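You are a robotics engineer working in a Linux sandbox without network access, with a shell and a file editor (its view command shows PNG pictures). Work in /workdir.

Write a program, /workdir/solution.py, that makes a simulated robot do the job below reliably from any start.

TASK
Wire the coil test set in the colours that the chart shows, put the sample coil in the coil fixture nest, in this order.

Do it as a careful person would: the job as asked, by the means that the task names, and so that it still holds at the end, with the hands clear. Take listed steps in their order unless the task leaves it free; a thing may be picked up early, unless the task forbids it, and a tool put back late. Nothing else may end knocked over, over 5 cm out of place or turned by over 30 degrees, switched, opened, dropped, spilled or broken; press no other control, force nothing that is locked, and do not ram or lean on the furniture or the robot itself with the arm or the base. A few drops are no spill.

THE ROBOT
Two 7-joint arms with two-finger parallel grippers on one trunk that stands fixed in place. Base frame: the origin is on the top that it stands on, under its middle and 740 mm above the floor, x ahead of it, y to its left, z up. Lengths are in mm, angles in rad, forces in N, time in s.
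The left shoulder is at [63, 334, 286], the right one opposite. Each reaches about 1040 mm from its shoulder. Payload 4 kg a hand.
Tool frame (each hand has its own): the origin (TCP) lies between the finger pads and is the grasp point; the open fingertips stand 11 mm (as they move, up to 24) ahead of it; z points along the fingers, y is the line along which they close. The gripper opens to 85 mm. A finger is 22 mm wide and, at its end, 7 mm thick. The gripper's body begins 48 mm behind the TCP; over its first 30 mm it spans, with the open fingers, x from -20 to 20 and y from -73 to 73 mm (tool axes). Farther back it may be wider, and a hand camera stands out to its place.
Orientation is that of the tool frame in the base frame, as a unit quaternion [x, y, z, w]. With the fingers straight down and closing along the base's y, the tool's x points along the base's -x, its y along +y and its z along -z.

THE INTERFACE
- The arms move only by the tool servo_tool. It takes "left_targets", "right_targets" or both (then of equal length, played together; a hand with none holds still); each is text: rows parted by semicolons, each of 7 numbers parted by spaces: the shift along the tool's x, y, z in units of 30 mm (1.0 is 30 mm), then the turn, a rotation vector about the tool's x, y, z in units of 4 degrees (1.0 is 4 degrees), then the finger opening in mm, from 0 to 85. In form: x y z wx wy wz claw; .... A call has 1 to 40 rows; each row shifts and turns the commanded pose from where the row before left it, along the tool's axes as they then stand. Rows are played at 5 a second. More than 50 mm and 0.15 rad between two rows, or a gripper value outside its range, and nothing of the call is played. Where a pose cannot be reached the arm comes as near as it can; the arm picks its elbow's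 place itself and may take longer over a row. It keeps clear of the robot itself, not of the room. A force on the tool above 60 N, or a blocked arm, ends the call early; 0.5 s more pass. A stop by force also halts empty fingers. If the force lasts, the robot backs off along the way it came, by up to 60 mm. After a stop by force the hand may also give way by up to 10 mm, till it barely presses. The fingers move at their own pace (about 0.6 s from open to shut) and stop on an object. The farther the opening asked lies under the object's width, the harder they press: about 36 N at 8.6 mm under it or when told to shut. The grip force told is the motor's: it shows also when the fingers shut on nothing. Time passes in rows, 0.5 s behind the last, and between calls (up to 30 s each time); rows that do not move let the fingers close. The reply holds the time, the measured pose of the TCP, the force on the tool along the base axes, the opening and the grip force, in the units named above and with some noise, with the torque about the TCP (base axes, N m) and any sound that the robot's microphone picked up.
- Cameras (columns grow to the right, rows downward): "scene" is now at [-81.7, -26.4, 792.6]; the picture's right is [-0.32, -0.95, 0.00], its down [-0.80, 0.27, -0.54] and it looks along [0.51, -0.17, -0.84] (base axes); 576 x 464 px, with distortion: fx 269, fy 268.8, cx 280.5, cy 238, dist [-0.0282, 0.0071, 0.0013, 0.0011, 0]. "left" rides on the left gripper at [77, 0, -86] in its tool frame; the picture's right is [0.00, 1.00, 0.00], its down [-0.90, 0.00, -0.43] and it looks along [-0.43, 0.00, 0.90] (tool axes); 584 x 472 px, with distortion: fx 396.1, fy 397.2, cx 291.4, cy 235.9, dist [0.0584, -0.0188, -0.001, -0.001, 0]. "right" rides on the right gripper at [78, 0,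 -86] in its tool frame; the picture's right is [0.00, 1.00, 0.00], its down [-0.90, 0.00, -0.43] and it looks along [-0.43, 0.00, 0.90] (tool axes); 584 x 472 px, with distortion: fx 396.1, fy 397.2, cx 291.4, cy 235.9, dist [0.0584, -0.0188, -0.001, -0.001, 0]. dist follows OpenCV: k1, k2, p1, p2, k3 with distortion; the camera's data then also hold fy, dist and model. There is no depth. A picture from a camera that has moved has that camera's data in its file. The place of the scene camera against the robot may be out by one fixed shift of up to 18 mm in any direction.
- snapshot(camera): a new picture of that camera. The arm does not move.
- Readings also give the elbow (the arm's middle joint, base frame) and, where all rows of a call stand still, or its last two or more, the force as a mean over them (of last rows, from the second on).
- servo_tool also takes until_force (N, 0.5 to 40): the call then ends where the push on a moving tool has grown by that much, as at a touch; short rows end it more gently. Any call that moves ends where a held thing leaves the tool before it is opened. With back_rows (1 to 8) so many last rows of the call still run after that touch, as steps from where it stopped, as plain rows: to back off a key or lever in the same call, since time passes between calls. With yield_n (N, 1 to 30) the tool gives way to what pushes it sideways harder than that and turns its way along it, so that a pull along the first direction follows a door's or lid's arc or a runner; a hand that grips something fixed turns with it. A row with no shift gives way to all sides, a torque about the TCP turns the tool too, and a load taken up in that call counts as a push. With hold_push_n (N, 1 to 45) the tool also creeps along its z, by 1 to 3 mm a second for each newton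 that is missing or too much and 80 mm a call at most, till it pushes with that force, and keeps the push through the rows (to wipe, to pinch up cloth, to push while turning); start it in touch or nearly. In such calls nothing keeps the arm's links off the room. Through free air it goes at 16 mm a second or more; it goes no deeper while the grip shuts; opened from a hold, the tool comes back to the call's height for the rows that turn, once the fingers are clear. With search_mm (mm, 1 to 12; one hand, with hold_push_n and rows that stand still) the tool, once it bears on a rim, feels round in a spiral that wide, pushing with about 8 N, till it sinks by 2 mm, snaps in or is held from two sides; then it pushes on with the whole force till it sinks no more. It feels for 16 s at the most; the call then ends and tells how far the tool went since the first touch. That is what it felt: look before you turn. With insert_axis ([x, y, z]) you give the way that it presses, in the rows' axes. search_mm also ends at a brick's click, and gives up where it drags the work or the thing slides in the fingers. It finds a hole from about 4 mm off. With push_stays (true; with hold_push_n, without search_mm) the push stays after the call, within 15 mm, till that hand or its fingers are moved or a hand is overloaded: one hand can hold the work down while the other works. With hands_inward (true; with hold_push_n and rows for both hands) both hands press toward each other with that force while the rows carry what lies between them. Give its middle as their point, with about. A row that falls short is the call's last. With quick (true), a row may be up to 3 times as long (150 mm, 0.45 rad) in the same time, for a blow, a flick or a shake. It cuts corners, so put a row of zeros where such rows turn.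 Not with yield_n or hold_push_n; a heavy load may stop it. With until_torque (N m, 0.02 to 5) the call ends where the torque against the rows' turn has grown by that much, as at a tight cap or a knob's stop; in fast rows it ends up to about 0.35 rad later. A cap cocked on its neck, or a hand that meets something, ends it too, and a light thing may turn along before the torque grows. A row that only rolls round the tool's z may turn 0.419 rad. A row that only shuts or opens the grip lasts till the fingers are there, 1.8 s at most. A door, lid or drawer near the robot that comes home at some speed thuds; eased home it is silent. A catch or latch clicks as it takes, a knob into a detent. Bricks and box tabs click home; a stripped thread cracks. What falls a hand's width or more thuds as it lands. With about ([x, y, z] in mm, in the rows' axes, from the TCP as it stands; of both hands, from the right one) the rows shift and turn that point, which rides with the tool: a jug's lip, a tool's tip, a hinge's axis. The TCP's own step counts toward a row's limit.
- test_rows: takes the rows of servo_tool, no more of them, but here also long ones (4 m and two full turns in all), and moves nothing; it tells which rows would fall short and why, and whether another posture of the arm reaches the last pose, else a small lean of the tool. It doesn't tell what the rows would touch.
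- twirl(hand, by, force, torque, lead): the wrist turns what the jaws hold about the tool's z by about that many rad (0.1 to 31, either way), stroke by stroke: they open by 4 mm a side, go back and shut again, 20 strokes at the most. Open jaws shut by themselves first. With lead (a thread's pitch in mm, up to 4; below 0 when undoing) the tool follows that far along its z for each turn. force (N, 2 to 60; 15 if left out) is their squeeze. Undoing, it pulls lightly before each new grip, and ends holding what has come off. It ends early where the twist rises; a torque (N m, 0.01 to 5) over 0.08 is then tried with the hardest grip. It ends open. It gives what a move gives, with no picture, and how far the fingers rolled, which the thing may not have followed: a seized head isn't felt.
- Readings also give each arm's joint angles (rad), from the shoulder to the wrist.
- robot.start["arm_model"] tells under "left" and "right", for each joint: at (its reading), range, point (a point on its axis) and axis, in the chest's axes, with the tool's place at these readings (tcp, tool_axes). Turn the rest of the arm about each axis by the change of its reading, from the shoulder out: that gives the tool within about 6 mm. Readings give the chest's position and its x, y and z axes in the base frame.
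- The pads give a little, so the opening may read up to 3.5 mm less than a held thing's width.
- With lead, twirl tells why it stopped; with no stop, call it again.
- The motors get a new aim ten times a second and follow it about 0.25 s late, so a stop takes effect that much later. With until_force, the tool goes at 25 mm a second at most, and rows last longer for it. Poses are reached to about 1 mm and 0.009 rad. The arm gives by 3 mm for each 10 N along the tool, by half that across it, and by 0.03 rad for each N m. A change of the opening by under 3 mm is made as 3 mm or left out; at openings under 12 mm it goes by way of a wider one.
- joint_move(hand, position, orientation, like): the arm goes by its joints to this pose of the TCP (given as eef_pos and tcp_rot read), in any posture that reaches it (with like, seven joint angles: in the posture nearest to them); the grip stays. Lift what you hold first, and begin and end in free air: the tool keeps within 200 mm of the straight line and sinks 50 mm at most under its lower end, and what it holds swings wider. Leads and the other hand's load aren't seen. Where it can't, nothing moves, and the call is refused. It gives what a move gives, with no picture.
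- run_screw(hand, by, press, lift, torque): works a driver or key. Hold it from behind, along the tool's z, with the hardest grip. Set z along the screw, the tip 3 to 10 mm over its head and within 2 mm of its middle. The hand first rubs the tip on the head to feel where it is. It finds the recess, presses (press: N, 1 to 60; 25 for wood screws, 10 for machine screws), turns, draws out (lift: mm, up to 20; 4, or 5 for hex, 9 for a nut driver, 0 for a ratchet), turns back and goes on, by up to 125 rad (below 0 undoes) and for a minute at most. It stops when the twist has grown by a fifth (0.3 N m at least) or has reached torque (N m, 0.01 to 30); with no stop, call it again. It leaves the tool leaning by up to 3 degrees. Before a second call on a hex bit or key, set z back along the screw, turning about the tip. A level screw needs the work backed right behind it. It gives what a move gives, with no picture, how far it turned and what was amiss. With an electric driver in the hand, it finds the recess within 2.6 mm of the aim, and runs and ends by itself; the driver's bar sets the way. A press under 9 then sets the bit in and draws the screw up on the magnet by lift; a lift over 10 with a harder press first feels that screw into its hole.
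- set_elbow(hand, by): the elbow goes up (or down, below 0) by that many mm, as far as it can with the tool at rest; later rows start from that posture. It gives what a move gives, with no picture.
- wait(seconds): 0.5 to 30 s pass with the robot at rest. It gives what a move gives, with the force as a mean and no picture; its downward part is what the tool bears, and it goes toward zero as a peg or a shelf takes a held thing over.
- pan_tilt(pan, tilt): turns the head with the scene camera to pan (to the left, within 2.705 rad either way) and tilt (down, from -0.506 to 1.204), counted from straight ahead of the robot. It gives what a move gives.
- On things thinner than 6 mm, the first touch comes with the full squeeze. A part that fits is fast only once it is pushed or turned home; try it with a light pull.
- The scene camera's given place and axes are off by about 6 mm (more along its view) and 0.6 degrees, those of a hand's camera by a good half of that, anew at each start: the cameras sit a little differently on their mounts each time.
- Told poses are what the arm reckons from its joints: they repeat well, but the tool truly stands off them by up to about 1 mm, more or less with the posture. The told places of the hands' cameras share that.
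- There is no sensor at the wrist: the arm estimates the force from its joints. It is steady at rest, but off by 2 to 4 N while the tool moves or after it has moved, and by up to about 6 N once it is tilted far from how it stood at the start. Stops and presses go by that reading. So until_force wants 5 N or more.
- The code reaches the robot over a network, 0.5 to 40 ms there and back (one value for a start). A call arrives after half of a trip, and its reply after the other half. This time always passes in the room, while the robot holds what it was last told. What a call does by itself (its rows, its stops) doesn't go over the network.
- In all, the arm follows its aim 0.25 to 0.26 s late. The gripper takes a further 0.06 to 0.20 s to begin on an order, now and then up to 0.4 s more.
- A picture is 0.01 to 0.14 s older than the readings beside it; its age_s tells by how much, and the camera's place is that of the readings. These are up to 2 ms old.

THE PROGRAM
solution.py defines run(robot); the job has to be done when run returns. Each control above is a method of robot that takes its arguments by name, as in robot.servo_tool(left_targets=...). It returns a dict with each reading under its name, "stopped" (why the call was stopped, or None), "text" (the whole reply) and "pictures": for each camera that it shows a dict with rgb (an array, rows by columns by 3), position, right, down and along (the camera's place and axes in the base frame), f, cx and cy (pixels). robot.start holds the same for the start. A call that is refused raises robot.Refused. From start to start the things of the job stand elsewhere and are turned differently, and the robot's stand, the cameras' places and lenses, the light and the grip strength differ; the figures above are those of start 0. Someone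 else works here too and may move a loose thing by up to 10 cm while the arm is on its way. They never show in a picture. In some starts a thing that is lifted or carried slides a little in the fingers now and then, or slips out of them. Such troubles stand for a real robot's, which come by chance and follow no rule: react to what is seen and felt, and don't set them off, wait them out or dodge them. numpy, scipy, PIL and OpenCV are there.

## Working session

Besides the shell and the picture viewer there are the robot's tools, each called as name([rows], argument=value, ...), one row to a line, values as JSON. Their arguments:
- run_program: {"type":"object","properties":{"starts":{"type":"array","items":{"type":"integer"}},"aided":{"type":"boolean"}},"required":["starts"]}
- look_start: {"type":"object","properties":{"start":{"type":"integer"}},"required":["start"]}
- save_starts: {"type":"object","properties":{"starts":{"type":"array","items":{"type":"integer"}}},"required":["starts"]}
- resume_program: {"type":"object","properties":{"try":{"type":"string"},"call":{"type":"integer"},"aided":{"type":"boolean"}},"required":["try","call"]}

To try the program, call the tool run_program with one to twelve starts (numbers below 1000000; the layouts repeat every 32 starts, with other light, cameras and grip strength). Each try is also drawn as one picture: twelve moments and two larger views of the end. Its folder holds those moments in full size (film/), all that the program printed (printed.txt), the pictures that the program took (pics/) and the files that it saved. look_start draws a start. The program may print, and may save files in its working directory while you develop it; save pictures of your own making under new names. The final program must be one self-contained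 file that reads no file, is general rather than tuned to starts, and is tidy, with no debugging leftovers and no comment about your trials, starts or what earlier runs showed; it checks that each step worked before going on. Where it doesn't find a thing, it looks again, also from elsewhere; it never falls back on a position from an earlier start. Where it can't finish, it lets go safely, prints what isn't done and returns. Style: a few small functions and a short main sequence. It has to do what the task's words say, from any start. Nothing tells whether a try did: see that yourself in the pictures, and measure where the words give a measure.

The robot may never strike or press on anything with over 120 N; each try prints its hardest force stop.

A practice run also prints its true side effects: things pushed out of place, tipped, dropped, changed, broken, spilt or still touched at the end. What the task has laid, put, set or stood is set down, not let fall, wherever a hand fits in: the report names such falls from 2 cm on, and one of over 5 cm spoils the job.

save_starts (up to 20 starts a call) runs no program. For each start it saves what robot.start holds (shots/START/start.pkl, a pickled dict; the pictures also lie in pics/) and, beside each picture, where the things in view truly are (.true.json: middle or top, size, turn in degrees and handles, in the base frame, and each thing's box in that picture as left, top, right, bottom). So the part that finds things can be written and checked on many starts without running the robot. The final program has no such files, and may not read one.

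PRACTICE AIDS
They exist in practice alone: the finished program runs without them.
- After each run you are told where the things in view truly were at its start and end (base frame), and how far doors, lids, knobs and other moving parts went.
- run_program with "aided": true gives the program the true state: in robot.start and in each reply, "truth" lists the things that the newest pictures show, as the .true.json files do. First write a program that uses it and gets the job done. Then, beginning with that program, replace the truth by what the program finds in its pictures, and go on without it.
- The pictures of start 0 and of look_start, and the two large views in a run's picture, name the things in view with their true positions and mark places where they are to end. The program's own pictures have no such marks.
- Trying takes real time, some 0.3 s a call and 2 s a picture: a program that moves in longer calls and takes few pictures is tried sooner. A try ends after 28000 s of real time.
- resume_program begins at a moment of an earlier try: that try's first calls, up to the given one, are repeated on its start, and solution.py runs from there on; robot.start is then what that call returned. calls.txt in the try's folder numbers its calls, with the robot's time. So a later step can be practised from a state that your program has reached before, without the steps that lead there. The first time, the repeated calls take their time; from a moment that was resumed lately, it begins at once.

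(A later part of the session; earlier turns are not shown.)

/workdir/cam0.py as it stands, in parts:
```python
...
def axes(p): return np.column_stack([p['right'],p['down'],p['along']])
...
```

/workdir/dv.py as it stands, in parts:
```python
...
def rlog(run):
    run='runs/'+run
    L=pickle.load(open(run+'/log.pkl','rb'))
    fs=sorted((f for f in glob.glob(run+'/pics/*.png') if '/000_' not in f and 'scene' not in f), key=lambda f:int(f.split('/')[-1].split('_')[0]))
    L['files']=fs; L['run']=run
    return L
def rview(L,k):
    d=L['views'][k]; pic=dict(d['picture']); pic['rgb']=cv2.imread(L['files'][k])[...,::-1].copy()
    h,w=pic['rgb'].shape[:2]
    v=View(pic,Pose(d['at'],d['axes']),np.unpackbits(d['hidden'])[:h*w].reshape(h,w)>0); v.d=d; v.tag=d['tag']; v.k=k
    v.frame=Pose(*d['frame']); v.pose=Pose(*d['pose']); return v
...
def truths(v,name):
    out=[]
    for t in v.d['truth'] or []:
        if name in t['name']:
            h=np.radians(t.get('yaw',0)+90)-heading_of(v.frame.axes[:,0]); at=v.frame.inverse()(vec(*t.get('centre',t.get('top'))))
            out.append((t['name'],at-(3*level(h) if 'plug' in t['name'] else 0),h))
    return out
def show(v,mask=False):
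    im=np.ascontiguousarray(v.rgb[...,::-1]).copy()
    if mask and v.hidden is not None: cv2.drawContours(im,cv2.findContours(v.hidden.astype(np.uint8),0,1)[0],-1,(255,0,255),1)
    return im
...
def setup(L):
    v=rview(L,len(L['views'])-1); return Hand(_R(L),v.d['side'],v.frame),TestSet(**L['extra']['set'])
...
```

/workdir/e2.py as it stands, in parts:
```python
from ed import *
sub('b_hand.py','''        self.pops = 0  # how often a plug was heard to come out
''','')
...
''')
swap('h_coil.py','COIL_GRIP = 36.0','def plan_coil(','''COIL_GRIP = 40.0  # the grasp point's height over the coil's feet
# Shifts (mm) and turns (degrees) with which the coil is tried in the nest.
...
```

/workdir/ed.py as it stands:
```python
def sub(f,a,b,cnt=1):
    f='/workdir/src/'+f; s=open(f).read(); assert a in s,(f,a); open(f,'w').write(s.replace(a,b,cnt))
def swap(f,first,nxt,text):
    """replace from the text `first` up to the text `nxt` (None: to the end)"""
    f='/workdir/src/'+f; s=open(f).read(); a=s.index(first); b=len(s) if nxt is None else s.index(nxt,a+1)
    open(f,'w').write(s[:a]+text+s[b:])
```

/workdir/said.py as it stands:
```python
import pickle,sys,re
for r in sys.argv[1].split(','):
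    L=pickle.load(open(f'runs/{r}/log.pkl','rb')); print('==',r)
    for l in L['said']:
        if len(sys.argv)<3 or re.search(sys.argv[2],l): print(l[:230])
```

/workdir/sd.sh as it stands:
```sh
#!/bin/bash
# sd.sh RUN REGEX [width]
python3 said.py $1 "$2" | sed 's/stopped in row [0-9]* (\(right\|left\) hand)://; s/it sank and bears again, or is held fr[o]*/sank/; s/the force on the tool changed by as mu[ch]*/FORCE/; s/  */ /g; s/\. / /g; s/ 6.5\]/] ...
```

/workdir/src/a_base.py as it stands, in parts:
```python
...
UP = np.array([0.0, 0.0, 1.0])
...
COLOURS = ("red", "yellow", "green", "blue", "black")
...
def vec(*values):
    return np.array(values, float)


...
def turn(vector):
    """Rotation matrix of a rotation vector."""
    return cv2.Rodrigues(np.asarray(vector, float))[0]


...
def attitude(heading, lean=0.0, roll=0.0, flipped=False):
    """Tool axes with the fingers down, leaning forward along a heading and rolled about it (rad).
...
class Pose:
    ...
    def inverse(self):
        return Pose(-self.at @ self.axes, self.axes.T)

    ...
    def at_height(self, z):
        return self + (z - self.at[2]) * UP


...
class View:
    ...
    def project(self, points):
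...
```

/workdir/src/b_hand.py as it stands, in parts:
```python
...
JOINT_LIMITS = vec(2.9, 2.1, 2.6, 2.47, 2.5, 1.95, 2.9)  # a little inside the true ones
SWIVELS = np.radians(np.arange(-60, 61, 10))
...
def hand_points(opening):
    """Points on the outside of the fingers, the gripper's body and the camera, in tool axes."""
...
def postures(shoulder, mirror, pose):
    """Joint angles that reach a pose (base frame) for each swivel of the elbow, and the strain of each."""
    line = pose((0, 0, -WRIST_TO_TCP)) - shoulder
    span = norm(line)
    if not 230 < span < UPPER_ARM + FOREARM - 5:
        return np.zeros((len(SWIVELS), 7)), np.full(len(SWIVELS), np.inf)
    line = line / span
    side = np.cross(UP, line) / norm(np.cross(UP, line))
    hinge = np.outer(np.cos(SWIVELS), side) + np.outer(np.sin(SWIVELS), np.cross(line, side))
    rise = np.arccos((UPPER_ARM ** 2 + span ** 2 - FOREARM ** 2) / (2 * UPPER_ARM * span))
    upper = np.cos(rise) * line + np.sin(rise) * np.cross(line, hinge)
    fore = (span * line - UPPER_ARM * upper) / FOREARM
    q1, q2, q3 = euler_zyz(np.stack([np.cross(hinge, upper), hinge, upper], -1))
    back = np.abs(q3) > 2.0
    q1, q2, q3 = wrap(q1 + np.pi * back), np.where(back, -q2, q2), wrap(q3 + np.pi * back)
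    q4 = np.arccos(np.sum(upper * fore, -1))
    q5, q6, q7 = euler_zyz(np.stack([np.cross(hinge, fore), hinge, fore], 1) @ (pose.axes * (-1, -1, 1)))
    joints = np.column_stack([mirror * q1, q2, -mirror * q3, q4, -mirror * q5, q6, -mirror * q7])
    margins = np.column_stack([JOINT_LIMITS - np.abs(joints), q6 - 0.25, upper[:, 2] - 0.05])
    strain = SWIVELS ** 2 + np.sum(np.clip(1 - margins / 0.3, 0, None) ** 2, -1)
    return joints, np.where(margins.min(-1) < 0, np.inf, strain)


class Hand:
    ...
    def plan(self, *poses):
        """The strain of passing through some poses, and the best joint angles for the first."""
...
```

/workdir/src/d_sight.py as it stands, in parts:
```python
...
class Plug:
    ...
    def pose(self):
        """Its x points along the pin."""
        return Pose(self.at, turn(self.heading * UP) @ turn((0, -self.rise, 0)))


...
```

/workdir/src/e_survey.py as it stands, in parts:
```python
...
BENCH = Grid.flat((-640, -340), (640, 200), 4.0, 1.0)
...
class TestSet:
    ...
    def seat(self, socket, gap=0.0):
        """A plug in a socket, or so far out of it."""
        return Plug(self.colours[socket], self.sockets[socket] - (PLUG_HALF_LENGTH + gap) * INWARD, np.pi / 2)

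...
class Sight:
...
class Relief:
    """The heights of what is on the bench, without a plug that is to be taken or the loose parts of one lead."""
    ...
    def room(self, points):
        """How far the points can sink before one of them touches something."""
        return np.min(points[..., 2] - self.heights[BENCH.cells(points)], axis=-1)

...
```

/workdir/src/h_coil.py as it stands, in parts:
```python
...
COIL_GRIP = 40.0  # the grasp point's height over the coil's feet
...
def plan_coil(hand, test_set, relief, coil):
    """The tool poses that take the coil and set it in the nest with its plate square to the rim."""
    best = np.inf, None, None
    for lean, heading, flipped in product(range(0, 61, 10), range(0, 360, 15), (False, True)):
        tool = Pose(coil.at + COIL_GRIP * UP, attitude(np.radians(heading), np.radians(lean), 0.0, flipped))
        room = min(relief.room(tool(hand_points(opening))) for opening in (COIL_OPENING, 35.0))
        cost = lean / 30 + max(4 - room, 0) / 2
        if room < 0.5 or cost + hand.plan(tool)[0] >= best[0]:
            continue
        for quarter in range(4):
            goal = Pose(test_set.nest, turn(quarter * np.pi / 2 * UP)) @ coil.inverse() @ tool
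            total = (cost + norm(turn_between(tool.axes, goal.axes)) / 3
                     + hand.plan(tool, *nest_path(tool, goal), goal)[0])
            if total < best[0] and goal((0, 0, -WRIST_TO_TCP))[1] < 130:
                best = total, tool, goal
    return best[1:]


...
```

View /workdir/v/a.png

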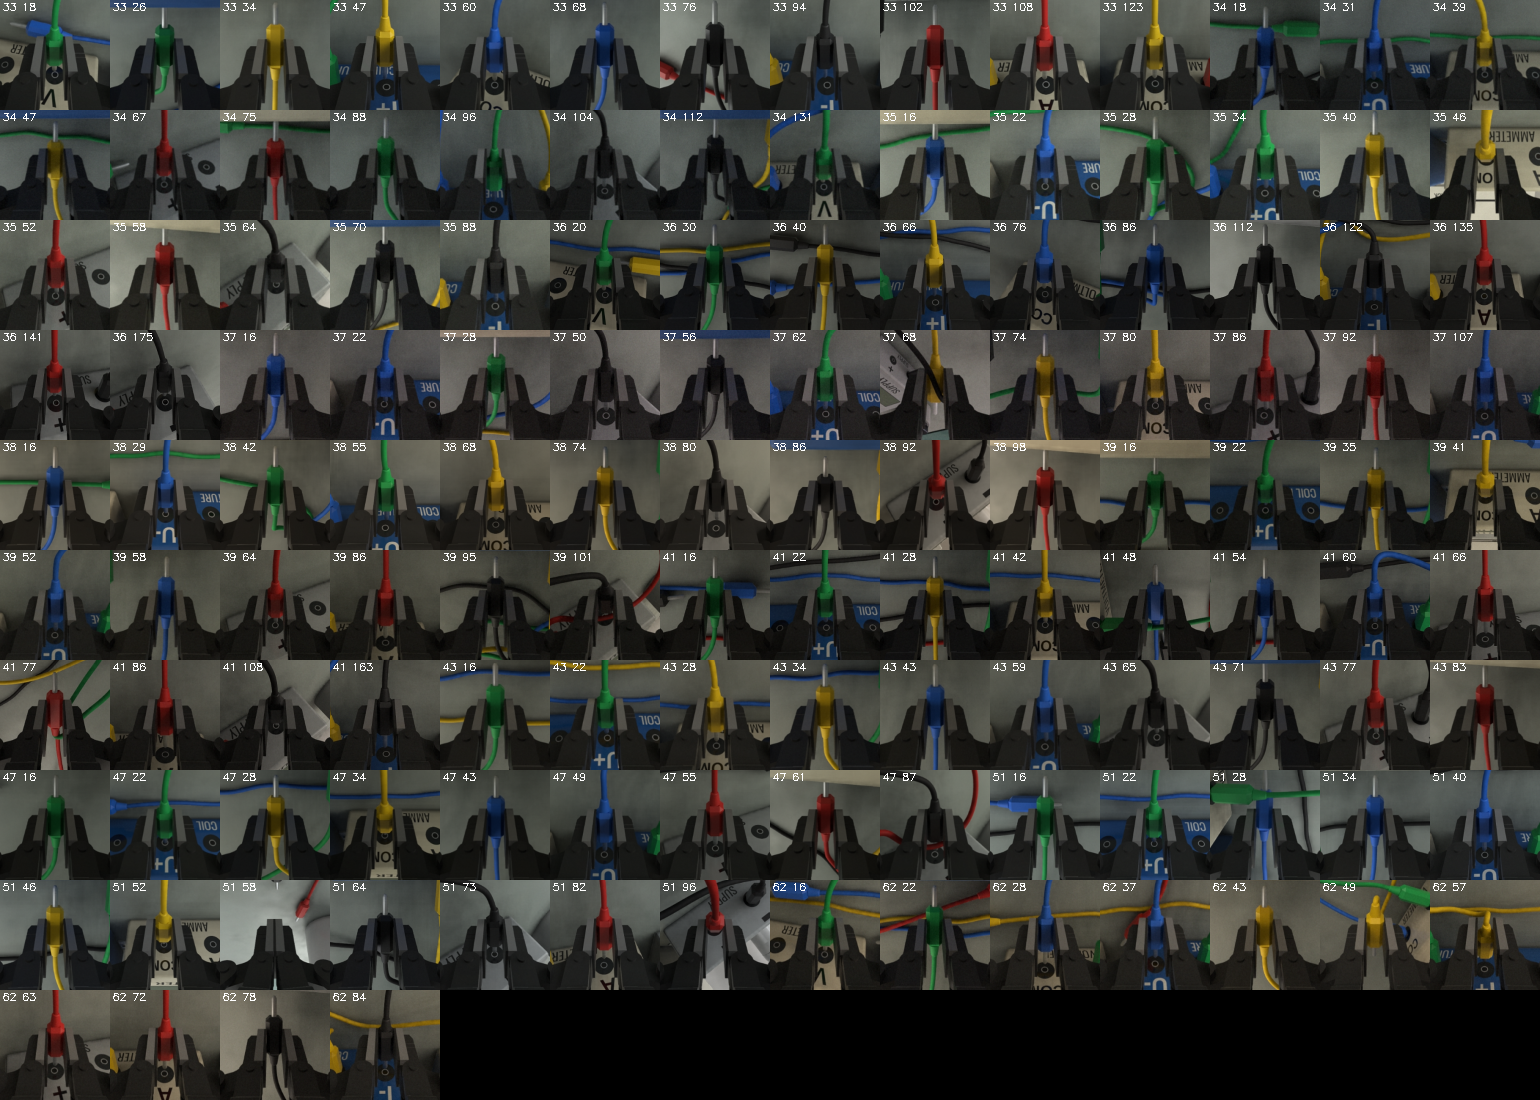

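```bash
cd /workdir && cat > t.py <<'E'
from sstat import *
tiles=[]
for s,k in ((37,68),(39,101),(47,87),(51,28),(41,48)):
    L=rlog('015_start%d'%s)
    line=[l for l in L['said'] if l.startswith('v%d grasp'%k)][0]; print(s,line[:150])
    print('   ',[l[:110] for l in L['said'] if l.startswith('v%d '%(k+1)) or l.startswith('v%d carried'%k)])
    at=vec(*map(float,re.search(r'\[(.*?)\]',line)[1].split()))
    for j,pt,sz in ((k-2,at,300),(k,None,300)):
        v=rview(L,j); p=v.project(v.pose((0,0,15)) if pt is None else pt)
        im=cv2.getRectSubPix(show(v),(sz,sz),tuple(map(float,p))); cv2.putText(im,'%s %d'%(s,j),(2,10),0,.35,(255,255,255)); tiles.append(im)
cv2.imwrite('v/a.png',np.vstack([np.hstack(tiles[0::2]),np.hstack(tiles[1::2])]))
E
python3 t.py
```

```text
37 v68 grasp yellow[-162.9 -148.2    6.5] h150 r0 s1.48 cost 0.9 z29.5 open26 zaxis[   0    0 -100] held[-4.  0. 23.] [t677 #305 w85.2 F[-1, 0, 1]  ]
    ['v68 carried False [-266.7 -125.7  201.9] [t701 #313 w12.8 F[3, 0, -1] stopped in row 6 (right hand): the force', 'v69 laid down [-240.3 -153.8    7.5] [t710 #316 w12.8 F[0, 0, 2]  ]']
39 v101 grasp black[-304.  -179.1    6.5] h228 r0 s1.15 cost 2.8 z28.2 open26 zaxis[-33 -38 -87] held[-0.9  0.  25.7] [t921 #412 w85.2 F[1, 0, -1]  ]
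    ['v101 carried True [-309.9 -150.3   88. ] [t950 #420 w13.3 F[-2, -1, 0]  ]', 'v102 search [ 0.3 -3.6 -0.3] [0.1, 5.8, 0.4] [t954 #422 w12.8 F[-1, -2, -1] stopped in row 10 (right hand): it', 'v102 press True 7 [-0.3  8.3 -1.4] [  0.1 -28.9  -0.1] [t969 #429 w12.8 F[-2, -30, 0]  heard: snap]']
47 v87 grasp black[-253.  -144.2    6.5] h170 r0 s1.23 cost 2.4 z27.6 open34 zaxis[-17  -3 -98] held[-3.4 -0.  22. ] [t805 #359 w85.3 F[-2, 2, 1]  ]
    ['v87 carried True [-356.6 -117.9  131.4] [t836 #367 w13.2 F[1, 0, 0]  ]', 'v88 search [ 0.1 -6.5 -0.4] [0.5, 6.0, 0.7] [t841 #369 w13.2 F[0, -1, 1] stopped in row 10 (right hand): it sa', 'v88 press True 4 [-0.8 -1.  -1.4] [  0.9 -20.6   0.6] [t845 #373 w13.2 F[2, -20, 1]  ]']
51 v28 grasp blue[157.4 -39.4   6.5] h-2 r0 s1.45 cost 1.9 z28.7 open20 zaxis[  1  21 -98] held[ 8.   0.  22.6] [t210 #104 w85.2 F[-2, 3, -1]  ]
    ['v28 carried False [ 328.6 -119.4  193.8] [t220 #110 w13.2 F[-2, 0, -2] stopped in row 2 (right hand): the forc', 'v29 laid down [ 112.5 -113.9   13.9] [t226 #113 w13.2 F[0, 1, 2] stopped in row 1 (right hand): the force on t']
41 v48 grasp blue[185.9 -45.6   6.5] h-2 r0 s1.34 cost 1.3 z26.8 open17 zaxis[   0    0 -100] held[ 0.   0.  20.3] [t423 #190 w85.1 F[-2, 1, 0]  ]
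    ['v48 carried False [ 328.1 -119.8  194.3] [t434 #196 w12.9 F[1, 2, -5] stopped in row 2 (right hand): the force', 'v49 laid down [ 231.1 -135.6    7.5] [t440 #199 w12.9 F[-1, 2, 0]  ]']
```

View /workdir/v/a.png

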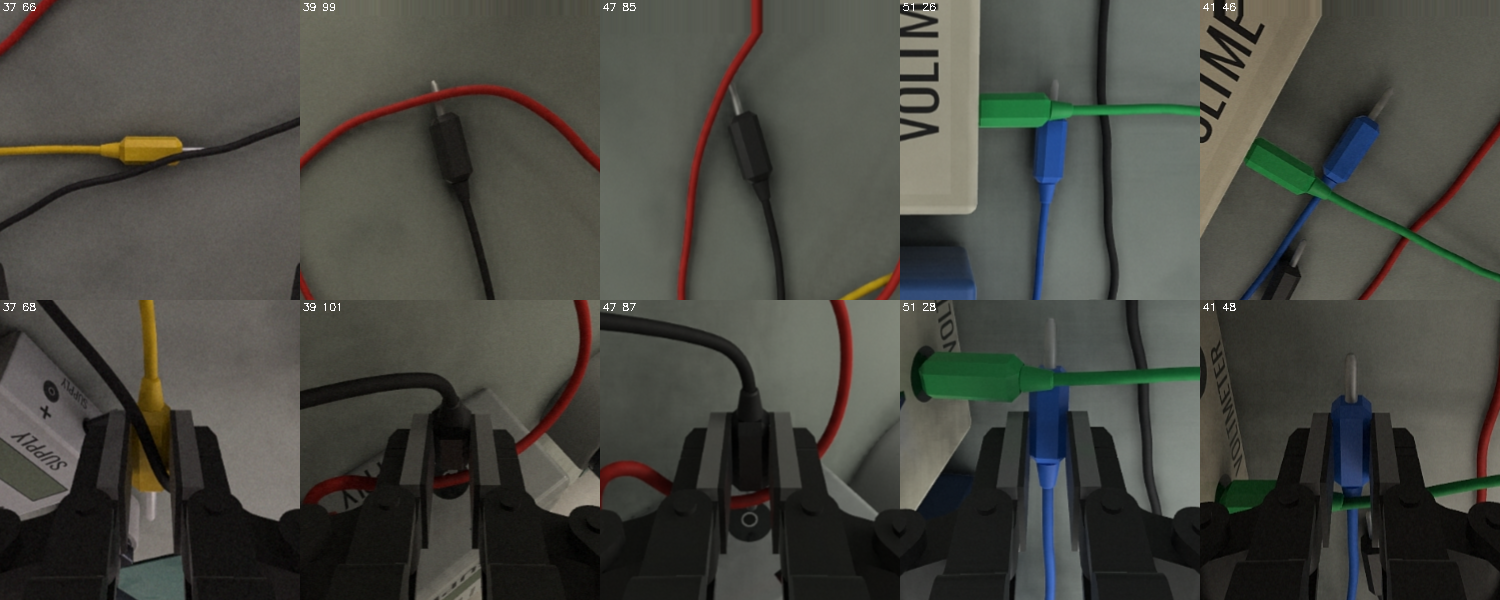

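```bash
cd /workdir && ./sd.sh 015_start34 "coil|placed" 230 | tail -6; cat > t.py <<'E'
from sstat import *
L=rlog('015_start34'); H,T=setup(L)
print(H.frame.at, H.shoulder, T.cases, T.nest)
v=rview(L,len(L['views'])-1); tr=truths(v,'sample coil'); print(tr)
coil=Pose(tr[0][1]*(1,1,0),turn(tr[0][2]*UP)); print(H.frame(coil.at))
R=Relief(T,Sight([],{k:T.seat(k) for k in range(10)},None,{c:np.zeros(BENCH.shape,bool) for c in COLOURS}))
for lean in range(0,91,10):
    row=[]
    for heading in range(0,360,15):
        for fl in (0,1):
            tool=Pose(coil.at+COIL_GRIP*UP,attitude(np.radians(heading),np.radians(lean),0.0,fl))
            s=H.plan(tool)[0]; room=min(R.room(tool(hand_points(o))) for o in (52.,35.))
            if s<np.inf: row.append((heading,fl,round(float(s),1),round(float(room))))
    print(lean,row)
cv2.imwrite('v/a.png',show(v))
E
python3 t.py; python3 - <<'E'
import glob,json,numpy as np
out=[]
for f in sorted(glob.glob('/workdir/shots/*/pics/*scene*.true.json')):
    for t in json.load(open(f)) if isinstance(json.load(open(f)),list) else json.load(open(f)).get('things',[]):
        if t['name']=='sample coil': out.append((int(f.split('/')[3]),t.get('centre',t.get('top'))[:2]))
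print(sorted(out))
E
```

```text
v110 survey loose bla(98,-194) | in 012356789 | coil [482 28 0.] [t1027 #431 w85.1 F[4, 2, -1] ]
v118 survey loose | in 0123456789 | coil [481 28 0.] [t1098 #466 w85.1 F[4, 2, -1] ]
v129 survey loose gre(172,-36) | in 012345679 | coil [482 27 0.] [t1215 #534 w85.1 F[3, 2, -1] ]
v137 survey loose | in 0123456789 | coil [482 27 0.] [t1292 #571 w85.1 F[2, 5, 0] ]
v144 coil likeness [(0.9, array([480., 29., 0.])), (0.54, array([459., 27., 62.]))]
v144 coil [482 28 0.] 63.00 None
[ 520.  -100.3    0. ] [  59.9 -330.   285.8] (array([-411. ,   -0.5,    0. ]), array([273., 400.,  64.])) [10.4 55.  62. ]
[('sample coil', array([480. ,  27.1,  21. ]), np.float64(4.258087975612379))]
[1000.  -73.    0.]
0 []
10 []
20 []
30 []
40 []
50 []
60 []
70 []
80 []
90 []
[(0, [898.0, -132.0]), (1, [175.0, 266.0]), (2, [1000.0, -73.0]), (3, [930.0, -184.0]), (4, [98.0, -4.0]), (5, [844.0, -181.0]), (6, [951.0, -128.0]), (7, [864.0, -137.0]), (8, [830.0, -227.0]), (9, [893.0, -47.0]), (10, [852.0, -224.0]), (11, [929.0, -236.0]), (12, [819.0, -300.0]), (13, [862.0, -105.0]), (14, [882.0, -149.0]), (15, [835.0, -175.0]), (16, [857.0, -260.0]), (17, [850.0, -121.0]), (18, [978.0, -52.0]), (19, [849.0, -264.0]), (20, [855.0, -91.0]), (21, [826.0, -152.0]), (22, [859.0, -117.0]), (23, [855.0, -225.0]), (24, [912.0, -276.0]), (25, [178.0, 274.0]), (26, [880.0, -148.0]), (27, [834.0, -191.0]), (28, [884.0, -223.0]), (29, [822.0, -134.0]), (30, [175.0, 266.0]), (31, [927.0, -120.0])]
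```

View /workdir/v/a.png

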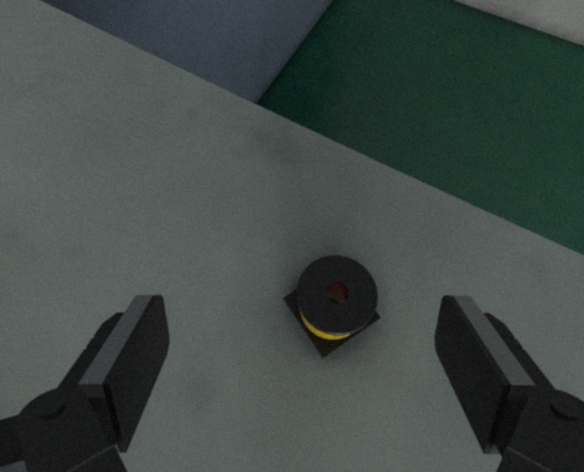

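```bash
cd /workdir && cat > e6.py <<'E'
from ed import *
sub('b_hand.py','''    margins = np.column_stack([JOINT_LIMITS - np.abs(joints), q6 - 0.25, upper[:, 2] - 0.05])
    strain = SWIVELS ** 2 + np.sum(np.clip(1 - margins / 0.3, 0, None) ** 2, -1)
''','''    margins = np.column_stack([JOINT_LIMITS - np.abs(joints), q6 - 0.25, upper[:, 2] + 0.15])
    sag = np.clip((0.35 - upper[:, 2]) / 0.3, 0, None)  # the elbow should stay high over the bench
    strain = SWIVELS ** 2 + sag ** 2 + np.sum(np.clip(1 - margins / 0.3, 0, None) ** 2, -1)
''')
sub('h_coil.py','range(0, 61, 10), range(0, 360, 15)','range(0, 81, 10), range(0, 360, 15)')
E
python3 e6.py && ./build.sh dev/log.py dev/run.py && cat > t.py <<'E'
from sstat import *
L=rlog('015_start34'); H,T=setup(L)
R=Relief(T,Sight([],{k:T.seat(k) for k in range(10)},None,{c:np.zeros(BENCH.shape,bool) for c in COLOURS}))
for xy in [(1000,-73),(978,-52),(951,-128),(930,-184),(929,-236),(893,-47),(1020,-73),(1040,-150),(1000,0),(1030,-300),(900,30),(850,-121)]:
    coil=Pose(H.frame.inverse()(vec(*xy,0)),turn(0.4*UP)); t0=time.time()
    tool,goal=plan_coil(H,T,R,coil)
    print(xy,None if tool is None else (np.round(tool.axes[:,2]*100),np.round(tool.axes[2,0],1),np.round(goal.axes[:,2]*100),np.round([H.plan(p)[0] for p in (tool,tool+70*UP,tool.at_height(170),goal)],1),H.plan(tool)[1]),round(time.time()-t0,1))
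E
python3 t.py
```

```text
(1000, -73) (array([ 75.,  43., -50.]), np.float64(0.9), array([-11.,  86., -50.]), array([1.6, 0.6, 0.2, 0. ]), array([ 0.2,  1.5,  0.2,  0.4, -1.2,  0.4,  1.1])) 0.1
(978, -52) (array([ 74.,  20., -64.]), np.float64(0.8), array([ 76., -11., -64.]), array([1. , 0.3, 0.1, 0. ]), array([ 0.3,  1.5, -0. ,  0.4,  0.1,  0.4, -0.1])) 0.1
(951, -128) (array([ 62.,  17., -77.]), np.float64(0.6), array([ 64.,  -9., -77.]), array([0.3, 0.1, 0. , 0. ]), array([ 0.2,  1.4, -0. ,  0.5, -0.1,  0.6,  0.1])) 0.1
(930, -184) (array([ 62.,  17., -77.]), np.float64(0.6), array([ 64.,  -9., -77.]), array([0.2, 0. , 0. , 0. ]), array([ 0.2,  1.3,  0.2,  0.8, -0.5,  0.5,  0.4])) 0.1
(929, -236) (array([ 50.,   0., -87.]), np.float64(0.5), array([ 46., -19., -87.]), array([0.2, 0.1, inf, 0. ]), array([ 0.1,  1.4, -0. ,  0.4,  0.1,  0.9, -0.2])) 0.1
(893, -47) (array([ 62.,  17., -77.]), np.float64(0.6), array([ 64.,  -9., -77.]), array([0.2, 0. , 0. , 0. ]), array([ 0.3,  1.3, -0.2,  0.8,  0.5,  0.4, -0.4])) 0.1
(1020, -73) None 0.0
(1040, -150) (array([ 91.,  24., -34.]), np.float64(0.9), array([ 13.,  93., -34.]), array([4.1, 2. , 1.4, 0.8]), array([ 0.3,  1.6,  0.7,  0.4, -2.3,  0.3,  1.7])) 0.1
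(1000, 0) (array([ 81.,  47., -34.]), np.float64(0.9), array([-12.,  93., -34.]), array([3.2, 1.4, 0.9, 0. ]), array([ 0.3,  1.6,  0.2,  0.3, -1.8,  0.3,  1.7])) 0.0
(1030, -300) (array([ 84.,  22., -50.]), np.float64(0.9), array([ 12.,  86., -50.]), array([1.5, 0.6, 0.2, 0.2]), array([-0. ,  1.5,  0.2,  0.4, -1.3,  0.4,  1.2])) 0.1
(900, 30) (array([ 56.,  32., -77.]), np.float64(0.6), array([ 64.,   8., -77.]), array([0.3, 0.1, 0. , 0. ]), array([ 0.4,  1.4, -0. ,  0.5, -0.2,  0.6,  0.3])) 0.1
(850, -121) (array([ 33.,   9., -94.]), np.float64(0.3), array([ 34.,  -5., -94.]), array([0.1, 0. , inf, 0. ]), array([ 0.3,  1.3, -0. ,  0.5, -0. ,  1. ,  0. ])) 0.1
```

```bash
cd /workdir && ./sd.sh 015_start34,015_start51 "no grip" 130; cat > t.py <<'E'
from sstat import *
for run in ('015_start34','015_start51'):
    L=rlog(run); H,T=setup(L)
    for l in L['said']:
        m=re.search(r'no grip \[(.*?)\].*#(\d+)',l)
        if m and abs(float(m[1].split()[2]))>50:
            i=int(m[2])
            for j in range(i-6,i):
                n,kw,r=L['calls'][j]
                print(j,n,{k:np.round(v,2).tolist() for k,v in kw.items() if k in('position','like')}, r[:200] if isinstance(r,str) else (r.get(H.side+'_eef_pos'),r.get(H.side+'_joint angles'),r['stopped'], [x for x in r['text'].split('\n') if 'reach' in x]))
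E
python3 t.py
```

```text
== 015_start34
v60 no grip [-10.5 -2.5 143.7] [t531 #229 w84.8 F[0, 2, 0] ]
v124 no grip [ 0.3 0.6 -0 ] [t1168 #506 w0.0 F[0, 0, 1] ]
v124 no grip [-0.1 0.6 0.2] [t1177 #513 w0.0 F[1, 2, 1] ]
v124 no grip [-0.1 0.7 0.5] [t1186 #520 w0.0 F[2, 2, 1] ]
== 015_start51
v88 no grip [ -0.3 -0 144.3] [t876 #391 w85.2 F[-2, 1, -2] ]
223 snapshot {} (None, None, None, [])
224 servo_tool {} ([764.6, -310.4, 169.5], [-0.016, 1.004, 0.199, 0.709, -0.417, 1.349, 1.237], None, [])
225 joint_move {'position': [771.63, -215.8, 170.0], 'like': [0.0, 0.0, 0.0, 0.0, 0.0, 0.0, 0.0]} it found no way there; nothing moved
226 joint_move {'position': [409.9, -280.5, 300.0], 'like': [0.14, 0.13, -0.0, 1.75, -0.0, 1.27, -1.71]} ([410.4, -280.3, 300.1], [0.206, 0.126, 0.08, 1.747, -0.012, 1.269, -1.695], None, [])
227 joint_move {'position': [771.63, -215.8, 170.0], 'like': [0.0, 0.0, 0.0, 0.0, 0.0, 0.0, 0.0]} it found no way there; nothing moved
228 servo_tool {} ([761.1, -218.3, 173.2], [0.152, 1.279, -0.195, 0.056, 0.192, 1.801, -0.002], None, ['right hand out of reach, approached as far as the arm can: row 13 (row 13: joint 4 at its end (1 is at the shoulder); short by 11.0 mm and 0.052 rad)'])
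385 snapshot {} (None, None, None, [])
386 servo_tool {} ([225.8, -191.3, 102.8], [1.398, 0.433, 0.798, 2.323, -0.281, 0.771, -2.48], None, [])
387 snapshot {} (None, None, None, [])
388 servo_tool {} ([225.2, -191.6, 169.7], [1.543, 0.239, 0.906, 2.229, -0.098, 1.005, -2.663], None, [])
389 joint_move {'position': [164.02, -269.38, 170.0], 'like': [-0.47, 0.69, -0.0, 2.42, -0.43, 0.9, -0.02]} ([163.6, -269.3, 170.3], [-0.656, 0.454, -0.229, 2.372, -0.312, 1.14, -0.253], None, [])
390 servo_tool {} ([163.7, -269.4, 170.3], [-0.656, 0.452, -0.227, 2.372, -0.312, 1.14, -0.253], None, ["right hand out of reach, approached as far as the arm can: row 1 (row 1: the arm would meet the robot's body; short by 37.0 mm and 0.0 rad)"])
```

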